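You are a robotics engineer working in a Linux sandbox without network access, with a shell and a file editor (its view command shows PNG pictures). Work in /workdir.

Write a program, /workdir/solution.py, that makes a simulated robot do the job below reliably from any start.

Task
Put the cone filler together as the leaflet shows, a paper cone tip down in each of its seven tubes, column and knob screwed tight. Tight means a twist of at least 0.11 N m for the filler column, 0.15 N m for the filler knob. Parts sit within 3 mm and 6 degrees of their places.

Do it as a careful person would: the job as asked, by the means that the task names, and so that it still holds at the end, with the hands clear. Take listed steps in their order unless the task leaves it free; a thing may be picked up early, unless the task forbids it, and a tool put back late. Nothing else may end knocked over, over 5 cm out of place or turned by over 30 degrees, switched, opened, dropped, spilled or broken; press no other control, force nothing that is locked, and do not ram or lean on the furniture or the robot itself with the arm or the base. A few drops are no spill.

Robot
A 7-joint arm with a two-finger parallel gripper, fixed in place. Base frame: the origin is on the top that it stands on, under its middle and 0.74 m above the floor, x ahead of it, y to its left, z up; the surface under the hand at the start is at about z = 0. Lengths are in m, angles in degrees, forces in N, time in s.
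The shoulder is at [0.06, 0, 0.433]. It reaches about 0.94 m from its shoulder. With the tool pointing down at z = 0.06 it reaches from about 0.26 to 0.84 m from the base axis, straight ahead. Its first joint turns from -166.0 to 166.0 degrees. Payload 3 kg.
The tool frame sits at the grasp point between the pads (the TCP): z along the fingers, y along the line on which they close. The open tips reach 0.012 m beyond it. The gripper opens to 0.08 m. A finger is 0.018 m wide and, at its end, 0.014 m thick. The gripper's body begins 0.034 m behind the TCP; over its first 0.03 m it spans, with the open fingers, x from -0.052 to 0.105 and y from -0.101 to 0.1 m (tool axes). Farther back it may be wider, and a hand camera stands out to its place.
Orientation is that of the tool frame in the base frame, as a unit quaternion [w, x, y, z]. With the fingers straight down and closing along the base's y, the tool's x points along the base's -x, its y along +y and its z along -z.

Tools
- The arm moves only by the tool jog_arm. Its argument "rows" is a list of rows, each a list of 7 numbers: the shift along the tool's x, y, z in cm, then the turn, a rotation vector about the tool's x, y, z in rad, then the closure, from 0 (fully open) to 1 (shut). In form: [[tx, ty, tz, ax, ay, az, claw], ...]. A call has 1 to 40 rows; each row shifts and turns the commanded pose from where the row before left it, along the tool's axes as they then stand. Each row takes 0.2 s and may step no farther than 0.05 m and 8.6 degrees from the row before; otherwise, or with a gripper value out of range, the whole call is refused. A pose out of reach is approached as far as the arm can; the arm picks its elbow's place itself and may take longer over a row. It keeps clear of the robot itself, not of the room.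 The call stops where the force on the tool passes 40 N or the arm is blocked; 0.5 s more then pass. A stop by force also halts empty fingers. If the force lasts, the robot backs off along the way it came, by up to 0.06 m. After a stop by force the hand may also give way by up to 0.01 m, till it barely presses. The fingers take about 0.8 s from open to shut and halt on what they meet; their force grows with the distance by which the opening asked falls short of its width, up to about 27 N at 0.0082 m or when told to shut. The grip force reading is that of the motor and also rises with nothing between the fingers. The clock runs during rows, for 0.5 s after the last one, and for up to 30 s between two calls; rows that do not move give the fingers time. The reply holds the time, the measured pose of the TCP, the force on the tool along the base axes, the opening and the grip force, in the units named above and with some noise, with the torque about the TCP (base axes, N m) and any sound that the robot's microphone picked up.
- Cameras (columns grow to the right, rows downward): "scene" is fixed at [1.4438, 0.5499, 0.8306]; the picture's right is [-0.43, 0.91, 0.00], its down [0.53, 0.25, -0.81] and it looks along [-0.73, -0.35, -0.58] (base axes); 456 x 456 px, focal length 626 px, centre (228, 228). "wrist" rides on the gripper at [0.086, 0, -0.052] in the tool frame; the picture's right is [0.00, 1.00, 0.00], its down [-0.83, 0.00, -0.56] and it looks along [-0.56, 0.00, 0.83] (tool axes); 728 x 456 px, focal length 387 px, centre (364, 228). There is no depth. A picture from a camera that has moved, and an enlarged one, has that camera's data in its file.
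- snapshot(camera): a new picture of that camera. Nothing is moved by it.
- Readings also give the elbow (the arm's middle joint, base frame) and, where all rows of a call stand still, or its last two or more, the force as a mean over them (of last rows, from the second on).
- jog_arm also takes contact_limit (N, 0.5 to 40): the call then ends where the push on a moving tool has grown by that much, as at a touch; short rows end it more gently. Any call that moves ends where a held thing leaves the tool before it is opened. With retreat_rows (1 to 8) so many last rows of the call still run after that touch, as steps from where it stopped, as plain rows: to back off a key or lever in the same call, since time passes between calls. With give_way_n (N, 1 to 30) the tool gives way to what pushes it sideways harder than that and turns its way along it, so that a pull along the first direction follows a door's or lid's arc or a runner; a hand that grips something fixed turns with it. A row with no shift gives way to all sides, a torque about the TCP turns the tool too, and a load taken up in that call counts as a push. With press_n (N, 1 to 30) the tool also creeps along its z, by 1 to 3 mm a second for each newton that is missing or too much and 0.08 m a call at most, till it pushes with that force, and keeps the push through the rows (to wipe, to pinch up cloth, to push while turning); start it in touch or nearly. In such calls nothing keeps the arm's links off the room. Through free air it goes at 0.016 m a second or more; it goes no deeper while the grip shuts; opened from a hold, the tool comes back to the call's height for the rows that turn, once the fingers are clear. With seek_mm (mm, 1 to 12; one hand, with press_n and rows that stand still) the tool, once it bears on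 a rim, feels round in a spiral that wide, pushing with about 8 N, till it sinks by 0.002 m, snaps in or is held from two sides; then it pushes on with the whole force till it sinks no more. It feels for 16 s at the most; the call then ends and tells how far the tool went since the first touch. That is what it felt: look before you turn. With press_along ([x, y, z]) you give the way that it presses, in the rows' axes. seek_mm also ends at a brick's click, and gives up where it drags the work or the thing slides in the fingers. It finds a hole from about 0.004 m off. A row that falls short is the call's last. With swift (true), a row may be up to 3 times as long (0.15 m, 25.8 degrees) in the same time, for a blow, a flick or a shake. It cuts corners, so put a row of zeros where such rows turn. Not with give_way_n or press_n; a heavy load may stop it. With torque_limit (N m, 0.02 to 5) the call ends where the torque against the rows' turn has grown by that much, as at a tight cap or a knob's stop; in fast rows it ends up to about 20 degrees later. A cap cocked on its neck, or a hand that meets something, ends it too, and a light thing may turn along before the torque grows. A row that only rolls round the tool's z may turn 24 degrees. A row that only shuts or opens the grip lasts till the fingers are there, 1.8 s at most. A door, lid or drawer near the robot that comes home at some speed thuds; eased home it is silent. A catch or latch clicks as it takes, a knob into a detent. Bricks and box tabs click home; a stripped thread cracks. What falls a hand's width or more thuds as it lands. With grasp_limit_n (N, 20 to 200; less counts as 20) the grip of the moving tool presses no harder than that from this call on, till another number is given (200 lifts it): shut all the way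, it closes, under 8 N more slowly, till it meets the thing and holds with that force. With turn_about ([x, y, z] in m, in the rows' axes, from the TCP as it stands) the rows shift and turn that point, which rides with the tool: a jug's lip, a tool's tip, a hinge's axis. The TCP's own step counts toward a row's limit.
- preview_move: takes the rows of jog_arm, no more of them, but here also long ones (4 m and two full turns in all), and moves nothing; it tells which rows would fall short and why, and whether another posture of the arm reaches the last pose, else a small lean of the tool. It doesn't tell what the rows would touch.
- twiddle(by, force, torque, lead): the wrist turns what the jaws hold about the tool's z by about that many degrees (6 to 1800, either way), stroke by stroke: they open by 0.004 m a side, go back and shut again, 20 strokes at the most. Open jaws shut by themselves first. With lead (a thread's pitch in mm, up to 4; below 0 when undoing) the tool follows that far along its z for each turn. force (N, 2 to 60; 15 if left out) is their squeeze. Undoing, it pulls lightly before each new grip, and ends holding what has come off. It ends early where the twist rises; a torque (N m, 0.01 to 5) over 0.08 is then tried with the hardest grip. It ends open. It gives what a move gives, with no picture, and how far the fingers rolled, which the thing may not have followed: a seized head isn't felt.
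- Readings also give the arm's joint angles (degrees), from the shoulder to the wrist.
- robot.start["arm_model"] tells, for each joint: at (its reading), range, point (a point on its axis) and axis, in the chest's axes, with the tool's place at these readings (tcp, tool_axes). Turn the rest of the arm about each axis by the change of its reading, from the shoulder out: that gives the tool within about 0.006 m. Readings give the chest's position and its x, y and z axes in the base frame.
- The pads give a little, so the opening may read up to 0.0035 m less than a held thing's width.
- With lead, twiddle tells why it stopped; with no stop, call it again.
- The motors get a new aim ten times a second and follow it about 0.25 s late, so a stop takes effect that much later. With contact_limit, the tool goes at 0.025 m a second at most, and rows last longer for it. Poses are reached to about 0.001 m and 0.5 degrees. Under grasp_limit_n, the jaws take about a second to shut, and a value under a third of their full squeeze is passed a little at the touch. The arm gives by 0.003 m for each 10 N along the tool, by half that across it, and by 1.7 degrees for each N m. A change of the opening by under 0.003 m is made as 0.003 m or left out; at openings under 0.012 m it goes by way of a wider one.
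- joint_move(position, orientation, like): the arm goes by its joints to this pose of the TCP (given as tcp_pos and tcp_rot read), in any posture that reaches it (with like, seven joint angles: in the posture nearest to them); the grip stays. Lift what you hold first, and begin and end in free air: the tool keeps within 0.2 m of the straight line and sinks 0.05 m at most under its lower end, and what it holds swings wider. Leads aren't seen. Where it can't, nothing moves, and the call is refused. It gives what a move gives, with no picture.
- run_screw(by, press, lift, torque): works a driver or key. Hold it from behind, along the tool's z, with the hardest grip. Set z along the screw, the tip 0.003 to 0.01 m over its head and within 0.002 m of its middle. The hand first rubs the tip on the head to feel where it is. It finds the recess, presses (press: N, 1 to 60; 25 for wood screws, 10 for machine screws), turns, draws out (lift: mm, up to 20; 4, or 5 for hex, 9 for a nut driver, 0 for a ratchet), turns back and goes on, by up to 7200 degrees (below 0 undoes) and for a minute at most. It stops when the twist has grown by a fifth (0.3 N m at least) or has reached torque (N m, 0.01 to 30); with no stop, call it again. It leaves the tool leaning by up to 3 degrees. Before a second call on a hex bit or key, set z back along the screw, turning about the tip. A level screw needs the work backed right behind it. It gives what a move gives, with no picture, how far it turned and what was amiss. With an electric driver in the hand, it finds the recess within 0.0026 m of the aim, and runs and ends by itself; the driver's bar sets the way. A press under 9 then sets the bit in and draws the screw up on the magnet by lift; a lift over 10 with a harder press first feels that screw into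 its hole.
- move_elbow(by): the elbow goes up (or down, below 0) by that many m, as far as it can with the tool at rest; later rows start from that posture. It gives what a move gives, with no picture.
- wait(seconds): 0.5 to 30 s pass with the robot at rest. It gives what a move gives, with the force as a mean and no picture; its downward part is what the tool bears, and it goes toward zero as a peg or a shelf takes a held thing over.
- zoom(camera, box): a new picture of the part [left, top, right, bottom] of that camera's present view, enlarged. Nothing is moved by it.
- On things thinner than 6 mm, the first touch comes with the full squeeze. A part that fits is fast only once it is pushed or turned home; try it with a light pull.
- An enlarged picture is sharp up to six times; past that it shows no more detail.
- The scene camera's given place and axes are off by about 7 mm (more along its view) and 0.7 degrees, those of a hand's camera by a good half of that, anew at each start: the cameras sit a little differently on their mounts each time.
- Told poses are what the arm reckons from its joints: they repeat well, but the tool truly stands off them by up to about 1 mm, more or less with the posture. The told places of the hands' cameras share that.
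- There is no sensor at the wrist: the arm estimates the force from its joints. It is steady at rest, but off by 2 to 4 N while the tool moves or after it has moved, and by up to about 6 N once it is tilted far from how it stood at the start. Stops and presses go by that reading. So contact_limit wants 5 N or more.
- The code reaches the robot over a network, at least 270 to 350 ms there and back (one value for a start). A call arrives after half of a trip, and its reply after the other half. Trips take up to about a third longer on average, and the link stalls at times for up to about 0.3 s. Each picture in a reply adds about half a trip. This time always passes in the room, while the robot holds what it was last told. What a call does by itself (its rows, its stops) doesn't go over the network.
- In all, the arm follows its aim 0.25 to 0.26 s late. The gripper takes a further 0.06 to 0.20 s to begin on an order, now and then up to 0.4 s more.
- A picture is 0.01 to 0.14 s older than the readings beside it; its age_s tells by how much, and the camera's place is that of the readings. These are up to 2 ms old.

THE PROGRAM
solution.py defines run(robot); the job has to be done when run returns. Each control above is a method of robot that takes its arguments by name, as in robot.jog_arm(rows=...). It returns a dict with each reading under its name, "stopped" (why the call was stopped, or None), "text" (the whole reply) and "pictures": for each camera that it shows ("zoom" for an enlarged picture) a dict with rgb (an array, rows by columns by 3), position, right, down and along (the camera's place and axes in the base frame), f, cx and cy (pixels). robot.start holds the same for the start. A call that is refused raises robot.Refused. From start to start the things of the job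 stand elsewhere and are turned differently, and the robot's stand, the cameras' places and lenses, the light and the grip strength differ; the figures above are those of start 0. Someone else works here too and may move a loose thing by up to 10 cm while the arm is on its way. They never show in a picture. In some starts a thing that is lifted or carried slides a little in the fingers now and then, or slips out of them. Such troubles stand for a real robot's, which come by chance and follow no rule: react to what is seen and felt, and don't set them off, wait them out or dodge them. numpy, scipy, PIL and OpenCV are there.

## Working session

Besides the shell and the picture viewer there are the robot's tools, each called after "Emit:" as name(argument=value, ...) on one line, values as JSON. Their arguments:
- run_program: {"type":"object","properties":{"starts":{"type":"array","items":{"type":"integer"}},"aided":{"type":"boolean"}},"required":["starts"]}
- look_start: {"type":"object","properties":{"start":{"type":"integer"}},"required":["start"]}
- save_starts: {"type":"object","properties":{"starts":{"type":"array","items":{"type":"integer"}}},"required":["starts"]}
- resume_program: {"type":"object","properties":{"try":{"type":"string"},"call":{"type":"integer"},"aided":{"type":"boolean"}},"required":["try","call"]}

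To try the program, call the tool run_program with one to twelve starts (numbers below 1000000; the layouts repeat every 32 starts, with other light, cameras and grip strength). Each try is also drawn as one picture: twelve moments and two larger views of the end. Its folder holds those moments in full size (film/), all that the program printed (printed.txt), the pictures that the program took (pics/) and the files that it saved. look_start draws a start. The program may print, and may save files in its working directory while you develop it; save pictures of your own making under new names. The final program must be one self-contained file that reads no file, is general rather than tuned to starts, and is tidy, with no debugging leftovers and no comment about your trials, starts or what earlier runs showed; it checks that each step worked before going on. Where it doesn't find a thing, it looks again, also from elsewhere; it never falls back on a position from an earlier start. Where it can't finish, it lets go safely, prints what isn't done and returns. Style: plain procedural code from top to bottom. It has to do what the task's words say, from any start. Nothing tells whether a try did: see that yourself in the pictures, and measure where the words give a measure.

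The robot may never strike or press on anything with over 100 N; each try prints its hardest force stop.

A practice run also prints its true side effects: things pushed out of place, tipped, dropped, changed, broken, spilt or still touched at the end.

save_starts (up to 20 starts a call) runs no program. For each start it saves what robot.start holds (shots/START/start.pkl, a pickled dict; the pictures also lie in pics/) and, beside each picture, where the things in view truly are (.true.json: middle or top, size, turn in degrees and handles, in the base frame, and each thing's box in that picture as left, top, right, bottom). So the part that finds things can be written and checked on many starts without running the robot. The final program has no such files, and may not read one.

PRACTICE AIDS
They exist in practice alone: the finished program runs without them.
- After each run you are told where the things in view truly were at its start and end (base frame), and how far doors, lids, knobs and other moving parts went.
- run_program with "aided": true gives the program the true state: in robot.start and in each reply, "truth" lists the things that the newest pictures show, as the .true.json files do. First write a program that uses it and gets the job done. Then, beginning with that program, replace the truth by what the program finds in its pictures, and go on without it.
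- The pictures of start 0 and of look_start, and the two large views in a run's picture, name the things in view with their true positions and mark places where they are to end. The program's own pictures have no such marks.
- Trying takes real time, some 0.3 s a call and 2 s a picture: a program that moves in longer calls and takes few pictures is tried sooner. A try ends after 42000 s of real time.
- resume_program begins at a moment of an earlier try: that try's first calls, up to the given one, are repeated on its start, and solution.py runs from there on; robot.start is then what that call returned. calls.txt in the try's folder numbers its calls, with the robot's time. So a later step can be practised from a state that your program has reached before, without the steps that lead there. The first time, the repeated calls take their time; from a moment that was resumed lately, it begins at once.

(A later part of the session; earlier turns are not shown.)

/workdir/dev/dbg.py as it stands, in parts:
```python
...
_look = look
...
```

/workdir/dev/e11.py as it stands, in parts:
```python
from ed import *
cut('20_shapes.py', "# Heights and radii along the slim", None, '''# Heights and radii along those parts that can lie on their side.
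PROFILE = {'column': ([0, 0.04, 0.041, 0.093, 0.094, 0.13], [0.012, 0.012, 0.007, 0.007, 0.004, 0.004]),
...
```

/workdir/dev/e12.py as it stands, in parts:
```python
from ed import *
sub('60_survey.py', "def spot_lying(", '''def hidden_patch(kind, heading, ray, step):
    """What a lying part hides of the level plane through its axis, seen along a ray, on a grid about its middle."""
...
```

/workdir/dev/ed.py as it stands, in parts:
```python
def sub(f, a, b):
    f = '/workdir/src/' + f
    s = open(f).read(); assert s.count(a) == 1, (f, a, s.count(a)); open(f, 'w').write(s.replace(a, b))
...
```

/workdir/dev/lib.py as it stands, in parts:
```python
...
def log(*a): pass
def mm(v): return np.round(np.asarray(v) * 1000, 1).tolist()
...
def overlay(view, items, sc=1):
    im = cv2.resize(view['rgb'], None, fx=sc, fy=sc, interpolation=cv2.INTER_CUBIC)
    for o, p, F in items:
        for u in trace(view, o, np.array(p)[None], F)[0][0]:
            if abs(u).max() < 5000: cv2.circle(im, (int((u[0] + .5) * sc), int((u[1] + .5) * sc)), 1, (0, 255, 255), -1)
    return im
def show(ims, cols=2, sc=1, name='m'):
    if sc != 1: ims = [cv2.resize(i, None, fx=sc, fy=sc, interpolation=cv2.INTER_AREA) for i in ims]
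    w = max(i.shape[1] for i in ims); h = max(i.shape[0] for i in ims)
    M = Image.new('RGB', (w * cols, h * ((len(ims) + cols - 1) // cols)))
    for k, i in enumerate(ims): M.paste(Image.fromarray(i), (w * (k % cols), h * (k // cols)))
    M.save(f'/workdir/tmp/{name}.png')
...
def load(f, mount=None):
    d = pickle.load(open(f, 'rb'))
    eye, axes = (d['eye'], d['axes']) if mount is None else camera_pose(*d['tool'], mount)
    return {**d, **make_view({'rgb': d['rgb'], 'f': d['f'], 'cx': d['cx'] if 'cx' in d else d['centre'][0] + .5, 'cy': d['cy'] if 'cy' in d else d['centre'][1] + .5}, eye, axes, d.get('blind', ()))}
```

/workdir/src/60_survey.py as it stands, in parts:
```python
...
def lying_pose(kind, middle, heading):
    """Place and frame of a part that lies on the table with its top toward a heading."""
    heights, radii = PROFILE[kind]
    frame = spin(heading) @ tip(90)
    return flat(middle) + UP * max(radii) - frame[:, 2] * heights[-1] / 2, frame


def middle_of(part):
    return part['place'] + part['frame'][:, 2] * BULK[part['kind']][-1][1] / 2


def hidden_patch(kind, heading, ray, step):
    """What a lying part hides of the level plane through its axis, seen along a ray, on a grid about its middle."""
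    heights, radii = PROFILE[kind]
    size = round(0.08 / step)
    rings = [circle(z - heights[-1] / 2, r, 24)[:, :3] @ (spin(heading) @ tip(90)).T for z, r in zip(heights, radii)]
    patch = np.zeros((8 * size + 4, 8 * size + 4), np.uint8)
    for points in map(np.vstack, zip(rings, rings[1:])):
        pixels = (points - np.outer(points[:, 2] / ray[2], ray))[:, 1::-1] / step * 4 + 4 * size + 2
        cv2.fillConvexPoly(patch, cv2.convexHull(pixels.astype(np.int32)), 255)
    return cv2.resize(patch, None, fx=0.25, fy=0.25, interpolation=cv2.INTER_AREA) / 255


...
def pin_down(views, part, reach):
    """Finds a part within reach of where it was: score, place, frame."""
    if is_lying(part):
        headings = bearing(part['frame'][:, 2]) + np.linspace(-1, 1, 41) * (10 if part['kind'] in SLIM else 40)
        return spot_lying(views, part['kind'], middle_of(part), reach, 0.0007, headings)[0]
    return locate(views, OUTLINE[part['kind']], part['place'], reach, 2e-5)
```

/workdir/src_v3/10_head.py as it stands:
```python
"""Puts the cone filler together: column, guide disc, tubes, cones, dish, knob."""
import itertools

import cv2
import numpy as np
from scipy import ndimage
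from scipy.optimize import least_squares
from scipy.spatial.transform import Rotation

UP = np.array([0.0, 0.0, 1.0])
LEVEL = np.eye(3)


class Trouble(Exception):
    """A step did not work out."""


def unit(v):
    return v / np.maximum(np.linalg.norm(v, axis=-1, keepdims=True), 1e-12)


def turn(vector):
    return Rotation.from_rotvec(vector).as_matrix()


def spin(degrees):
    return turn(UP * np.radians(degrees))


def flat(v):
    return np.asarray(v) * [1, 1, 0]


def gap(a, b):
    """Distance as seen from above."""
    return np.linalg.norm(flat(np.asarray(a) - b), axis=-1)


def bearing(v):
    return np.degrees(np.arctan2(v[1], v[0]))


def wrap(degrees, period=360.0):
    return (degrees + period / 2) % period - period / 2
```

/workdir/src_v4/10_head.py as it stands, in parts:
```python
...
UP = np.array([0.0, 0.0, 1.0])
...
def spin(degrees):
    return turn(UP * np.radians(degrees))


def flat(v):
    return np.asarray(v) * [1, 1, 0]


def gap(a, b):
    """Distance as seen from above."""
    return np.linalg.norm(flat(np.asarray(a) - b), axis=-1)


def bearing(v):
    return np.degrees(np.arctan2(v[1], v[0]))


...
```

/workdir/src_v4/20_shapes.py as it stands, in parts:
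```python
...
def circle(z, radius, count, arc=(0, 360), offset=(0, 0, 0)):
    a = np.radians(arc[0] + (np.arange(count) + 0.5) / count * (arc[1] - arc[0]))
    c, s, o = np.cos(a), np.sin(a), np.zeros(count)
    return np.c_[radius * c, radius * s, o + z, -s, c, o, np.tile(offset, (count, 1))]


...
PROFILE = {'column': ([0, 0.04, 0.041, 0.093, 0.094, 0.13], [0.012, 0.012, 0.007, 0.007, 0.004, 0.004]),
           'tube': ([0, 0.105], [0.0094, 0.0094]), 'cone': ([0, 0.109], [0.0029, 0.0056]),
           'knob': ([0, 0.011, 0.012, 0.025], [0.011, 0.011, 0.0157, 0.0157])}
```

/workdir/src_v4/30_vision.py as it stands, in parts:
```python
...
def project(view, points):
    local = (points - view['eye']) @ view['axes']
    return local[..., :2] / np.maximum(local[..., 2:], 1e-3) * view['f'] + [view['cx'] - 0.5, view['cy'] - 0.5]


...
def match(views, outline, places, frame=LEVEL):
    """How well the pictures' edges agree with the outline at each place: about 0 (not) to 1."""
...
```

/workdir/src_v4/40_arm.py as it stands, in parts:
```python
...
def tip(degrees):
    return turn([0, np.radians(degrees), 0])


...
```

View /workdir/tmp/m.png

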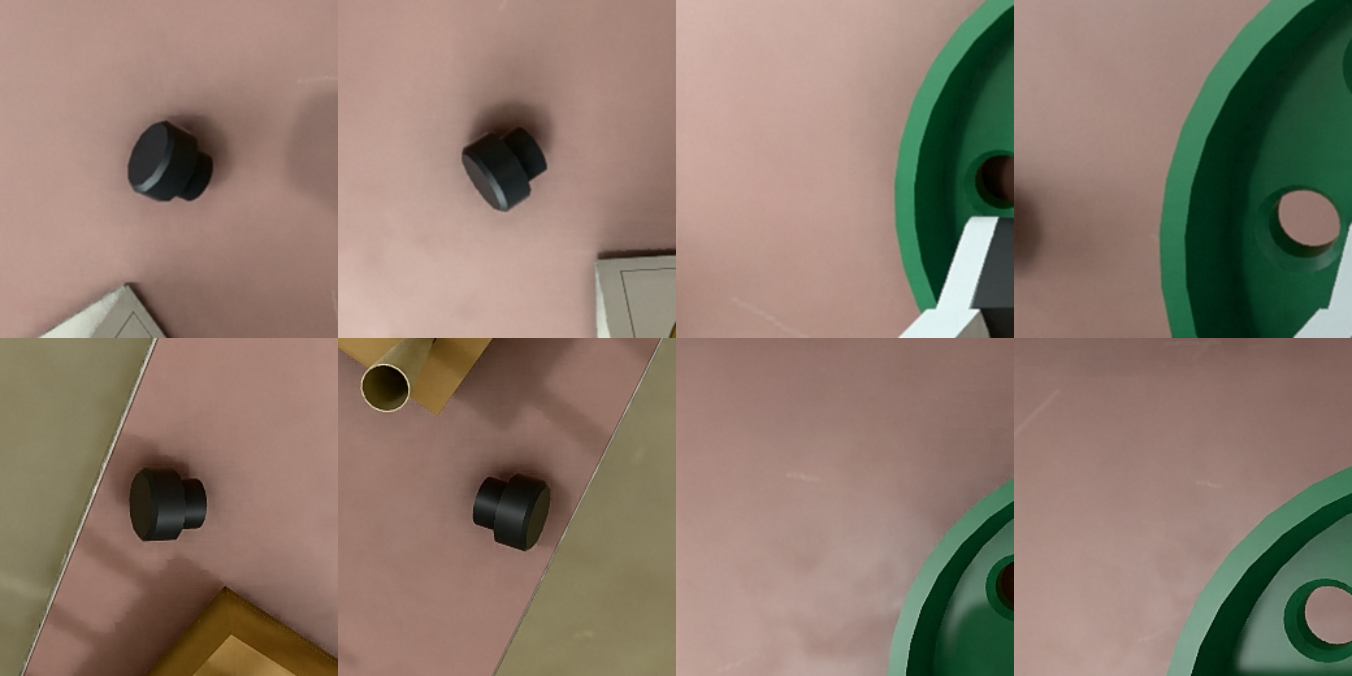

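```bash
cd /workdir/dev && cat > k2.py <<'E'
from lib import *
import re
ims=[]
for d in ('/workdir/runs/045_start64','/workdir/runs/045_start66','/workdir/runs/040_start6'):
    looks=[]; last=None
    for l in open(d+'/log.txt'):
        if l.startswith('  look'): looks.append(int(l.split()[1]))
        m=re.match(r'stray knob (?:[\d.]+ )+(\[.*?\]) (-?\d+)',l)
        ks=None
        if m: 
            mid=np.array(eval(m[1]))/1000; part={'kind':'knob'}; part['place'],part['frame']=lying_pose('knob',mid,float(m[2])); ks=looks[-2:]; reach=.02
            if last is not None and gap(last,mid)<.002: ks=None
            last=mid
        elif l.startswith('sight knob') and l.rstrip().endswith('15.7]'): ks=looks[-1:]; reach=.015
        if ks:
            vs=[load(f'{d}/{k:03d}_look.pkl') for k in ks]
            s,part['place'],part['frame']=pin_down(vs,part,reach)
            print(d[-7:],ks,round(float(s),2),mm(middle_of(part)),round(bearing(part['frame'][:,2])))
            v=vs[-1]; im=overlay(v,[(np.vstack([circle(z,r,24) for z,r in zip(*PROFILE['knob'])]),part['place'],part['frame'])],2)
            x,y=np.clip((project(v,middle_of(part))*2).astype(int),[130,130],[1456-130,912-130]); ims.append(im[y-130:y+130,x-130:x+130])
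show(ims,6)
E
python3 k2.py; python3 - <<'E'
from ed import *
sub('20_shapes.py', """           'knob': ([0, 0.011, 0.012, 0.025], [0.011, 0.011, 0.0157, 0.0157])}
""", """           'knob': ([0, 0.011, 0.012, 0.025], [0.011, 0.011, 0.0157, 0.0157])}
# How steeply their axes then rise from the foot.
REST_SLOPE = {'column': 0, 'tube': 0, 'cone': 1.4, 'knob': 21}
""")
sub('60_survey.py', """    frame = spin(heading) @ tip(90)
    return flat(middle) + UP * max(radii) - frame[:, 2] * heights[-1] / 2, frame
""", """    frame = spin(heading) @ tip(90 - REST_SLOPE[kind])
    return flat(middle - frame[:, 2] * heights[-1] / 2) - UP * radii[0] * frame[2, 0], frame
""")
sub('60_survey.py', """    size = round(0.08 / step)
    rings = [circle(z - heights[-1] / 2, r, 24)[:, :3] @ (spin(heading) @ tip(90)).T for z, r in zip(heights, radii)]
""", """    size, (place, frame) = round(0.08 / step), lying_pose(kind, np.zeros(3), heading)
    rings = [place - UP * max(radii) + circle(z, r, 24)[:, :3] @ frame.T for z, r in zip(heights, radii)]
""")
sub('60_survey.py', "hides of the level plane through its axis, seen", "hides of the level plane at half its height, seen")
E
echo; python3 k2.py
```

```text
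start64 [94, 95] 0.8 [337.7, -127.6, 15.7] -140
start64 [111] 0.87 [341.2, -125.5, 15.7] -154
start64 [112] 0.75 [351.0, -122.7, 15.7] -178
start66 [55, 56] 0.7 [408.2, -142.6, 15.7] 46
start66 [87] 0.88 [404.0, -144.8, 15.7] 60
start66 [88] 0.5 [397.0, -150.4, 15.7] 24
start66 [100, 101] 0.74 [411.6, -145.9, 15.7] 44
start66 [121] 0.88 [408.1, -148.0, 15.7] 54
start66 [122] 0.55 [400.4, -153.6, 15.7] 24
_start6 [7, 8] 0.78 [610.1, -295.7, 15.7] -78
_start6 [9] 0.89 [610.1, -292.2, 15.7] -86
_start6 [10] 0.63 [612.2, -284.5, 15.7] -102

start64 [94, 95] 0.85 [337.7, -127.6, 14.7] -142
start64 [111] 0.93 [339.8, -125.5, 14.7] -146
start64 [112] 0.69 [347.5, -119.9, 14.7] -106
start66 [55, 56] 0.83 [408.2, -142.6, 14.7] 66
start66 [87] 0.89 [404.0, -144.8, 14.7] 52
start66 [88] 0.52 [401.2, -146.2, 14.7] 24
start66 [100, 101] 0.83 [411.6, -146.6, 14.7] 62
start66 [121] 0.92 [408.1, -147.3, 14.7] 46
start66 [122] 0.58 [403.9, -150.1, 14.7] 24
_start6 [7, 8] 0.75 [610.1, -295.0, 14.7] -84
_start6 [9] 0.93 [610.1, -292.2, 14.7] -84
_start6 [10] 0.65 [612.9, -286.6, 14.7] -118
```

View /workdir/tmp/m.png

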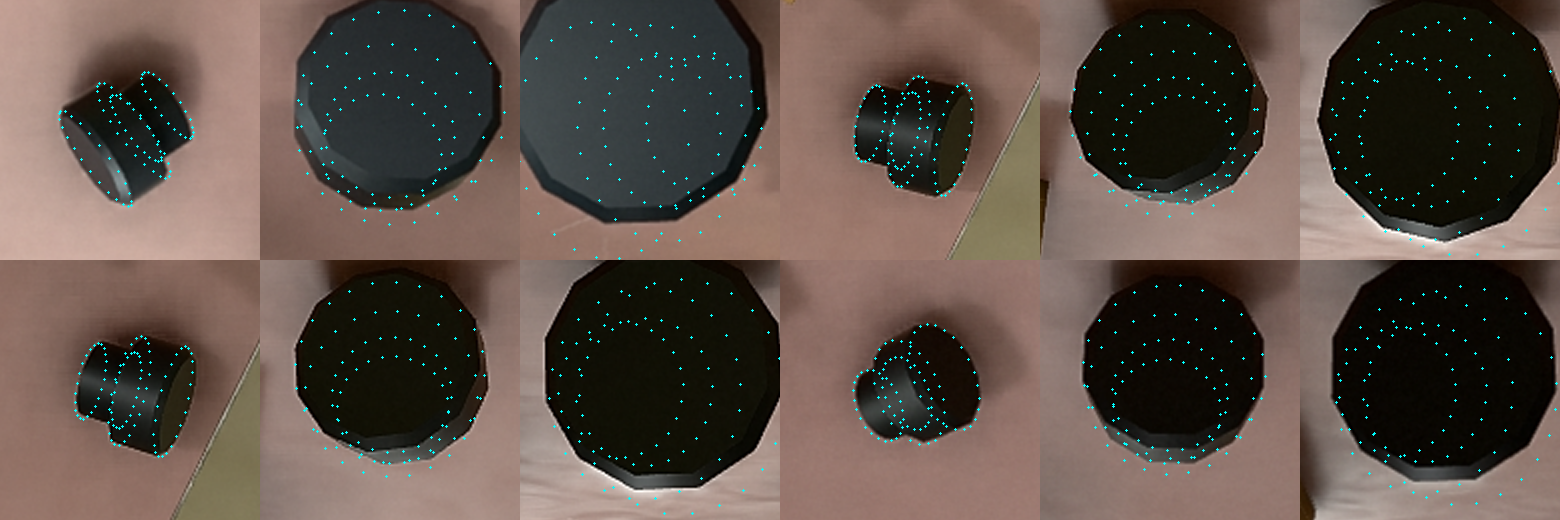

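```bash
cd /workdir; wc -l src/*.py; cat src/75_pick.py src/85_stray.py
```

```text
   46 src/10_head.py
   60 src/20_shapes.py
  156 src/30_vision.py
  106 src/40_arm.py
  100 src/45_room.py
  157 src/50_motion.py
  143 src/60_survey.py
  252 src/70_work.py
  158 src/75_pick.py
  209 src/80_place.py
  106 src/85_stray.py
   95 src/90_run.py
 1588 total


# ---------------------------------------------------------------- picking up

# Height of the grip over the part's foot, the part's width there, and the opening on the way in.
GRIP = {'column': (0.0975, 0.014, 0.03), 'disc': (0.0185, 0.03, 0.045), 'tube': (0.1, 0.019, 0.028),
        'cone': (0.092, 0.0115, 0.022), 'dish': (0.0245, 0.03, 0.045), 'knob': (0.02, 0.031, 0.044)}
# Height of the part's foot when it is let go on the filler, and the opening that lets it go.
RELEASE = {'column': (0.028, 0.024), 'disc': (0.103, 0.04), 'tube': (0.016, 0.024),
           'cone': (0.045, 0.02), 'dish': (0.117, 0.04), 'knob': (0.15, 0.044)}
LEANS = (0, 7, 14, 21, 28, 35, -7, -14)
ENLARGE = {'disc': 1.0, 'dish': 1.0, 'column': 1.4, 'tube': 1.5, 'cone': 1.5, 'knob': 1.7}


def raised(stance, height):
    return stance + [0, 0, height, 0, 0]


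def ranked_stances(points, place, opening, lean, headings=None, favourite=0):
    """Stances with the tool at a place, and their costs: the roomiest and easiest first."""
    radial, points = bearing(place - SHOULDER), around(points, place)
    headings = radial + np.arange(-180, 180, 12) if headings is None else headings
    stances = [np.array([*place, heading, lean]) for heading in headings]
    costs = [crowding(s, opening, points) + abs(wrap(s[3] - radial - favourite)) / (30 if favourite else 180) for s in stances]
    return [(costs[k], stances[k]) for k in np.argsort(costs) if costs[k] < np.inf]


def seat_stances(job, part, seat, place, lean, headings=None):
    """Stances in which to let a part go at its seat. The column is in the way of those beside it only."""
    kind = part['kind']
    points = obstacles(job, [part] + ([] if kind in ('tube', 'cone') else parts_of(job, 'column', 'set')))
    return ranked_stances(points, place, RELEASE[kind][1], lean, headings, 100 if kind in SCREWED else 0)


def grip_stances(job, part, seat):
    """Ways to take a part, with a lean that also suits its seat on the filler: the best first."""
    kind, options = part['kind'], []
    height, _, opening = GRIP[kind]
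    points = obstacles(job, [part])
    for lean in LEANS + ((42, 49) if kind in ('tube', 'cone') else ()):
        ends = seat_stances(job, part, seat, flat(seat) + UP * (RELEASE[kind][0] + height), lean)
        lift = 0 if kind in SLIM else 0.007 * np.sin(np.radians(abs(lean)))
        slant = max(lean / 12, -lean / 3) * (1 if kind in ('tube', 'cone') else 3)
        options += [(cost + ends[0][0] + slant + min(least_strain(raised(stance, 0.07)), 50), stance)
                    for cost, stance in ranked_stances(points, part['place'] + UP * (height + lift), opening, lean)[:5] if ends]
    options.sort(key=lambda option: option[0])
    log('grips', [(round(float(c), 1), s[3:].round().tolist()) for c, s in options[:3]])
    return [stance for _, stance in options]


def moved_with(stance, before, after):
    """A stance at a part, once that is elsewhere. It turns along with a lying part."""
    angle = wrap(bearing(after['frame'][:, 2]) - bearing(before['frame'][:, 2])) if is_lying(before) else 0
    return np.array([*(after['place'] + spin(angle) @ (stance[:3] - before['place'])), stance[3] + angle, stance[4]])


def sight(job, part, reach, earlier=()):
    """Looks for a part close to where it was, with the help of earlier views; returns the view."""
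    kind = part['kind']
    view = look(job) if is_lying(part) else look(job, part['place'] + UP * (GRIP[kind][0] * 0.8), ENLARGE[kind])
    score, place, frame = pin_down([view], part, reach)
    if earlier and not is_lying(part) and gap(place, part['place']) < 0.003:
        _, place, frame = refine([view, *earlier], OUTLINE[kind], place, frame, 2e-5)
    log('sight', kind, round(float(score), 2), mm(place - part['place']), mm(place))
    if score < least_score(part) - (0.15 if earlier else 0) or gap(place, part['place']) > 0.04:
        raise Trouble(f'the {kind} is not where it was')
    part['place'], part['frame'] = place, frame
    return view


def shut_on(job, kind):
    """Closes the jaws on a part: on paper as lightly as they can, else with all their force."""
    width = set_jaws(job, 0, grasp_limit_n=20 if kind == 'cone' else 200)
    if not max(-0.006, -GRIP[kind][1] / 2) < width - GRIP[kind][1] < 0.003:
        set_jaws(job, GRIP[kind][2])
        raise Trouble(f'the jaws missed the {kind}')


def pick_up(job, part, stances):
    """Takes a part in the first of these stances that the arm gets to; returns that stance."""
    kind, before = part['kind'], dict(part)
    set_jaws(job, GRIP[kind][2])
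    planned = next((stance for stance in stances[:6] if travel(job, raised(stance, 0.07))), None)
    if planned is None:
        raise Trouble(f'the {kind} is out of reach')
    view = sight(job, part, 0.015)
    stance = raised(moved_with(planned, before, part), BULK[kind][-1][1] + 0.024 - GRIP[kind][0])
    move(job, stance[:3], tool_axes(stance))
    sight(job, part, 0.003, [view])
    stance = moved_with(planned, before, part)
    if not any(move(job, stance[:3], tool_axes(stance), step=0.004, contact_limit=8) for _ in range(2)):
        raise Trouble(f'the hand met something on its way down to the {kind}')
    shut_on(job, kind)
    job['fixed'] = np.vstack([job['fixed'], *(pillar(*cylinder) for cylinder in holder(part))])
    part.update(state='held', knocked=is_lying(part), offset=job['axes'].T @ (part['place'] - job['place']) * [1, 0, 1],
                turn=job['axes'].T @ part['frame'])
    job['held'] = part
    move(job, job['aim'][0] + UP * 0.035, step=0.01)
    return stance


def hand_view(view, kind):
    """A view given in the tool's frame, where a held part stands still. Slim parts show in front of the fingers."""
    place, axes = view['tool']
    fingers = [] if kind in SLIM else [(cloud - place) @ axes for cloud in view['blind']]
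    return make_view(view, (view['eye'] - place) @ axes, axes.T @ view['axes'], fingers)


def lean_in_hand(frame):
    """The hand's lean at which a part with this frame in the hand is upright."""
    return np.degrees(np.arctan2(frame[0, 2], -frame[2, 2]))


def likeliest_hold(views, held):
    """Tries how the held part may have slid or pivoted; returns the offset and turn that suit the views best.

    A part that slid looks much like one that pivoted, which it seldom does unless it met something.
    """
    coarse, whole = [shrink(view, np.zeros(3), 0.0005) for view in views], HELD_OUTLINE[held['kind']]
    outline = whole[~whole[:, 6:].any(1)]
    best = (match(coarse, outline, held['offset'], held['turn'])[0] + 0.1, held['offset'], held['turn'])
    hangs = held['kind'] in ('tube', 'cone') and not held['knocked']
    sideways = [0.0] if hangs else np.arange(-0.008, 0.0081, 0.001)
    aside, along = (a.ravel() for a in np.meshgrid(sideways, np.arange(-0.02, 0.04, 0.0005)))
    for pitch in [0.0] if hangs else np.arange(-24, 24.1, 0.75):
        frame = tip(pitch) @ held['turn']
        offsets = tip(pitch) @ held['offset'] + np.outer(aside, np.cross([0, 1, 0], frame[:, 2])) - np.outer(along, frame[:, 2])
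        doubt = abs(aside) * 10 + abs(pitch) * 0.003 + (0 if held['knocked'] else 0.12 * (abs(pitch) > 1) + 0.06 * (along < -0.002))
        scores = match(coarse, outline, offsets, frame) - doubt
        if scores.max() > best[0] and lean_in_hand(frame) < 52:
            best = (scores.max(), offsets[scores.argmax()], frame)
    return search(coarse, whole, *best[1:])[1:]


def fit_hold(views, kind, offset, frame):
    """Fits a near guess of the held part's offset and turn to the views: score, offset, turn."""
    def pose(v):
        return v[:3] + turn(v[3:6]) @ offset, turn(v[3:6]) @ frame @ spin(v[6])

    spread = [0.0003, 0.0003, 0.0005] + ([0.002] * 3 if kind == 'knob' else [0.005, 0.008, 0.005]) + [3]
    numbers, _ = fit_edges(lambda v: [(view, HELD_OUTLINE[kind], *pose(v)) for view in views], np.zeros(7), spread)
    return match([shrink(view, np.zeros(3), 0.0005) for view in views], HELD_OUTLINE[kind], *pose(numbers))[0], *pose(numbers)


def check_hold(job):
    """Looks how the part lies in the fingers, twice if it seems to have moved; returns the view past it."""
    held, view = job['held'], look(job)
    views = [hand_view(view, held['kind'])]
    offset, frame = likeliest_hold(views, held)
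    if np.linalg.norm(offset - held['offset']) > 0.0025:
        rise(job, 0.04)
        view = look(job)
        views.append(hand_view(view, held['kind']))
        offset, frame = likeliest_hold(views, held)
    score, offset, frame = fit_hold(views, held['kind'], offset, frame)
    log('held', held['kind'], len(views), 'score %.2f' % score, 'moved', mm(offset - held['offset']), 'turned', np.degrees(Rotation.from_matrix(frame @ held['turn'].T).as_rotvec()).round(1), 'offset', mm(offset), 'SLID' * int(np.linalg.norm(offset - held['offset']) > 0.0025))
    held.update(offset=offset, turn=frame, knocked=False)
    return past_held(job, view)


# ---------------------------------------------------------------- setting down and taking up again

# How far from its foot a lying part is taken to raise it, and the most that the hand can lean at the knob.
TOP_GRIP = {'column': 0.083, 'tube': 0.094, 'cone': 0.094, 'knob': 0.0185}
KNOB_LEANS = (-22, 42)


def cheapest(options, limit=200):
    """The stances of a list of costs and stances, the best first, without those that would hit something."""
    log('cheapest', [(round(float(c), 1), s.round(2).tolist()) for c, s in sorted(options, key=lambda option: option[0])[:2]])
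    return [stance for cost, stance in sorted(options, key=lambda option: option[0]) if cost < limit]


def set_down(job):
    """Stands the held part on the table: a slim one on a free spot, any other where it was."""
    part, points = job['held'], obstacles(job)
    kind, height = part['kind'], holding(job, np.zeros(3), 0)[0][2]
    options = [option for spot in (job['spots'] if kind in SLIM else [flat(part['place'])])
               for option in ranked_stances(points, spot + UP * height, GRIP[kind][2], lean_in_hand(part['turn']))[:2]]
    for stance in cheapest(options)[:6]:
        if travel(job, stance_of(*holding(job, flat(stance[:3]) + UP * 0.06, stance[3]))):
            check_hold(job)
            for height, step in ((0.008, 0.01), (0.0005, 0.002)):
                steer(job, flat(stance[:3]) + UP * height, stance[3], step)
            let_go(job, 'stray', GRIP[kind][2])
            stand_up(part)
            rise(job, 0.05)
            return
    raise Trouble(f'no place was found to set the {kind} down')


def stand_up(part):
    """Notes that a part which was let go has settled upright on the table."""
    part.update(place=flat(middle_of(part)), frame=spin(bearing(part['frame'][:, 0])))


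def lay_down(job, options):
    """Lets the held part go in the best of these stances."""
    kind = job['held']['kind']
    for stance in cheapest(options)[:6]:
        if travel(job, raised(stance, 0.04)):
            move(job, stance[:3] + UP * 0.0005, step=0.004, contact_limit=8)
            let_go(job, 'stray', GRIP[kind][2] + 0.01)
            rise(job, 0.04)
            return
    raise Trouble(f'no place was found to lay the {kind}')


def grips_across(points, part, alongs, postures):
    """Costs and stances that take a lying part this far from its foot, with the fingers just clear of the table."""
    options, points = [], around(points, part['place'])
    for along, (flip, lean) in itertools.product(alongs, postures):
        height = 0.0015 + 0.012 * np.cos(np.radians(lean)) + 0.009 * abs(np.sin(np.radians(lean)))
        stance = np.array([*(part['place'] + part['frame'][:, 2] * along)[:2], height, bearing(part['frame'][:, 2]) + flip, lean])
        options.append((crowding(stance, GRIP[part['kind']][2], points) + min(least_strain(raised(stance, 0.07)), 50), stance))
    return options


def grips_to_raise(points, part):
    """Grips near the top of a lying part, leaning so far that the hand can then bring it upright."""
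    postures = [(0, 30), (0, 35), (0, 40)] if part['kind'] in SLIM else [(0, KNOB_LEANS[1]), (180, KNOB_LEANS[0])]
    return grips_across(points, part, [TOP_GRIP[part['kind']]], postures)


def lay_elsewhere(job, part):
    """Takes a lying part wherever there is room for it, and lays it where and how it is easier to raise."""
    kind, points, options = part['kind'], obstacles(job, [part]), []
    alongs = [0.055, 0.07, 0.085] if kind in SLIM else [TOP_GRIP[kind]]
    stance = pick_up(job, part, cheapest(grips_across(points, part, alongs, itertools.product((0, 180), (0, 15, 30, -15)))))
    for spot, heading in itertools.product(job['spots'], range(0, 360, 30)):
        place, frame = lying_pose(kind, spot, heading)
        laid, near = {**part, 'place': place, 'frame': frame}, around(points, spot)
        end = moved_with(stance, part, laid)
        room = min(gap(near, middle).min(initial=1.0) - radius for middle, radius, _ in footprint(laid))
        cost = min(cost for cost, _ in grips_to_raise(near, laid)) + crowding(end, 0.04, near) + 50 * np.exp(-room / 0.01)
        options.append((cost, end))
    lay_down(job, options)


def raise_part(job, part):
    """Takes up a lying part. A cone stays in the hand; a tube or the column is stood up, the knob tipped onto its foot."""
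    if not cheapest(grips_to_raise(obstacles(job, [part]), part), 30):
        lay_elsewhere(job, part)
    points = obstacles(job, [part])
    stance = pick_up(job, part, cheapest(grips_to_raise(points, part)))
    if part['kind'] == 'knob':
        lean = sum(KNOB_LEANS) - stance[4]
        lay_down(job, [option for spot in job['spots'] for option in ranked_stances(points, spot + UP * 0.023, 0.054, lean)[:2]])
        stand_up(part)
    elif part['kind'] != 'cone':
        set_down(job)


def fetch(job, kind, seat):
    """Gets a part into the hand: strays first, unless the job is stuck."""
    strays, loose = parts_of(job, kind, 'stray'), parts_of(job, kind, 'loose')
    free = (strays or loose) if job['stalled'] < 2 else (loose or strays)
    if not free:
        raise Trouble(f'no {kind} was found')
    part = min(free, key=lambda part: abs(gap(part['place'], SHOULDER) - 0.5))
    if is_lying(part):
        raise_part(job, part)
    if not job['held']:
        pick_up(job, part, grip_stances(job, part, seat))
```

```bash
cd /workdir; cat src/10_head.py src/20_shapes.py; cat dev/mk.py
```

```text
"""Puts the cone filler together: column, guide disc, tubes, cones, dish, knob."""
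import contextlib
import itertools

import cv2
import numpy as np
from scipy import ndimage
from scipy.optimize import least_squares
from scipy.spatial.transform import Rotation

UP = np.array([0.0, 0.0, 1.0])
LEVEL = np.eye(3)


class Trouble(Exception):
    """A step did not work out."""


def unit(v):
    return v / np.maximum(np.linalg.norm(v, axis=-1, keepdims=True), 1e-12)


def turn(vector):
    return Rotation.from_rotvec(vector).as_matrix()


def spin(degrees):
    return turn(UP * np.radians(degrees))


def flat(v):
    return np.asarray(v) * [1, 1, 0]


def gap(a, b):
    """Distance as seen from above."""
    return np.linalg.norm(flat(np.asarray(a) - b), axis=-1)


def bearing(v):
    return np.degrees(np.arctan2(v[1], v[0]))


def wrap(degrees, period=360.0):
    return (degrees + period / 2) % period - period / 2


# ---------------------------------------------------------------- the parts' shapes
# Every part is round. Its origin is the middle of its foot and its z is its axis. An outline is
# a table of edge points: place and tangent in a frame whose x faces the camera, and the offset
# of the hole that the point belongs to.

RING, PITCH = 0.043, 360 / 7
HOLES = np.array([spin(PITCH * k) @ [RING, 0, 0] for k in range(7)])
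BASE_TOP = 0.022


def circle(z, radius, count, arc=(0, 360), offset=(0, 0, 0)):
    a = np.radians(arc[0] + (np.arange(count) + 0.5) / count * (arc[1] - arc[0]))
    c, s, o = np.cos(a), np.sin(a), np.zeros(count)
    return np.c_[radius * c, radius * s, o + z, -s, c, o, np.tile(offset, (count, 1))]


def holes(z, radius, count, arc=(0, 360)):
    return np.vstack([circle(z, radius, count, arc, hole) for hole in HOLES])


def flanks(low, high, low_radius, high_radius, count):
    z, r, o = np.linspace(low, high, count), np.linspace(low_radius, high_radius, count), np.zeros(count)
    slope = (high_radius - low_radius) / (high - low)
    return np.vstack([np.c_[o, side * r, z, o, o + side * slope, o + 1, o, o, o] for side in (-1, 1)])


OUTLINE = {
    'base': np.vstack([circle(0.0208, 0.075, 40), holes(BASE_TOP, 0.0116, 12), holes(0.0202, 0.0101, 12)]),
    'disc': np.vstack([circle(0.004, 0.062, 24, (90, 270)), circle(0.0, 0.062, 16, (-80, 80)),
                       holes(0.0027, 0.0103, 6, (-75, 75)), holes(0.0, 0.0103, 6, (105, 255)),
                       circle(0.022, 0.0074, 12)]),
    'dish': np.vstack([circle(0.02, 0.0645, 24), circle(0.02, 0.06, 24), circle(0.026, 0.0043, 16),
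                       circle(0.026, 0.015, 16), holes(0.010, 0.0091, 8), holes(0.008, 0.0071, 8)]),
    'knob': np.vstack([circle(0.023, 0.0157, 30, (70, 290)), circle(0.025, 0.0137, 20),
                       circle(0.0, 0.011, 6, (-40, 40))]),
    'column': np.vstack([circle(0.13, 0.003, 12), circle(0.1288, 0.004, 8, (90, 270)),
                         flanks(0.099, 0.126, 0.004, 0.004, 8), flanks(0.045, 0.089, 0.007, 0.007, 12),
                         circle(0.093, 0.007, 8, (-70, 70)), circle(0.0942, 0.0058, 8, (-70, 70)),
                         circle(0.04, 0.0114, 10, (-100, 100)), circle(0.04, 0.007, 6, (-70, 70))]),
    'tube': np.vstack([circle(0.105, 0.0097, 28), circle(0.105, 0.0076, 12), circle(0.104, 0.0066, 12),
                       flanks(0.06, 0.1, 0.0097, 0.0097, 6)]),
    'cone': np.vstack([circle(0.109, 0.0055, 28), flanks(0.06, 0.103, 0.0046, 0.0059, 8)]),
}
# In the hand, slim parts show their whole length, with the floor of a tube and the filter of a cone.
HELD_OUTLINE = {
    **OUTLINE,
    'column': np.vstack([OUTLINE['column'], flanks(0.004, 0.036, 0.0119, 0.0119, 5),
                         circle(0.0, 0.0118, 10, (-70, 70)), circle(0.0115, 0.0118, 8, (-60, 60))]),
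    'tube': np.vstack([circle(0.105, 0.0096, 28), circle(0.105, 0.0075, 20), flanks(0.012, 0.07, 0.0093, 0.0093, 7),
                       circle(0.001, 0.0094, 16, (-70, 70)), circle(0.0097, 0.0093, 8, (-45, 45))]),
    'cone': np.vstack([circle(0.109, 0.0056, 32), flanks(0.003, 0.08, 0.0029, 0.0053, 12),
                       circle(0.0, 0.0029, 12, (-70, 70)), circle(0.026, 0.0037, 12, (-70, 70))]),
}
# Heights and radii along those parts that can lie on their side.
PROFILE = {'column': ([0, 0.04, 0.041, 0.093, 0.094, 0.13], [0.012, 0.012, 0.007, 0.007, 0.004, 0.004]),
           'tube': ([0, 0.105], [0.0094, 0.0094]), 'cone': ([0, 0.109], [0.0029, 0.0056]),
           'knob': ([0, 0.011, 0.012, 0.025], [0.011, 0.011, 0.0157, 0.0157])}
# How steeply their axes then rise from the foot.
REST_SLOPE = {'column': 0, 'tube': 0, 'cone': 1.4, 'knob': 21}
import sys, glob, pickle, zlib, base64
s = ''.join(open(f).read() for f in sorted(glob.glob('/workdir/src/[0-9]*.py'))) + open('/workdir/dev/dbg.py').read() + (open('/workdir/dev/y1.py').read() if sys.argv[1] != 'y1' else '')
if len(sys.argv) > 2:
    f = glob.glob(f'/workdir/runs/{sys.argv[2]}*/mark_{sys.argv[3]}.pkl')[0]; b = open(f, 'rb').read()
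    print(f, 'call', pickle.loads(b)[1]); s += '_STATE = %r\n' % base64.b64encode(zlib.compress(b))
open('/workdir/solution.py', 'w').write(s + open(f'/workdir/dev/{sys.argv[1]}.py').read())
```

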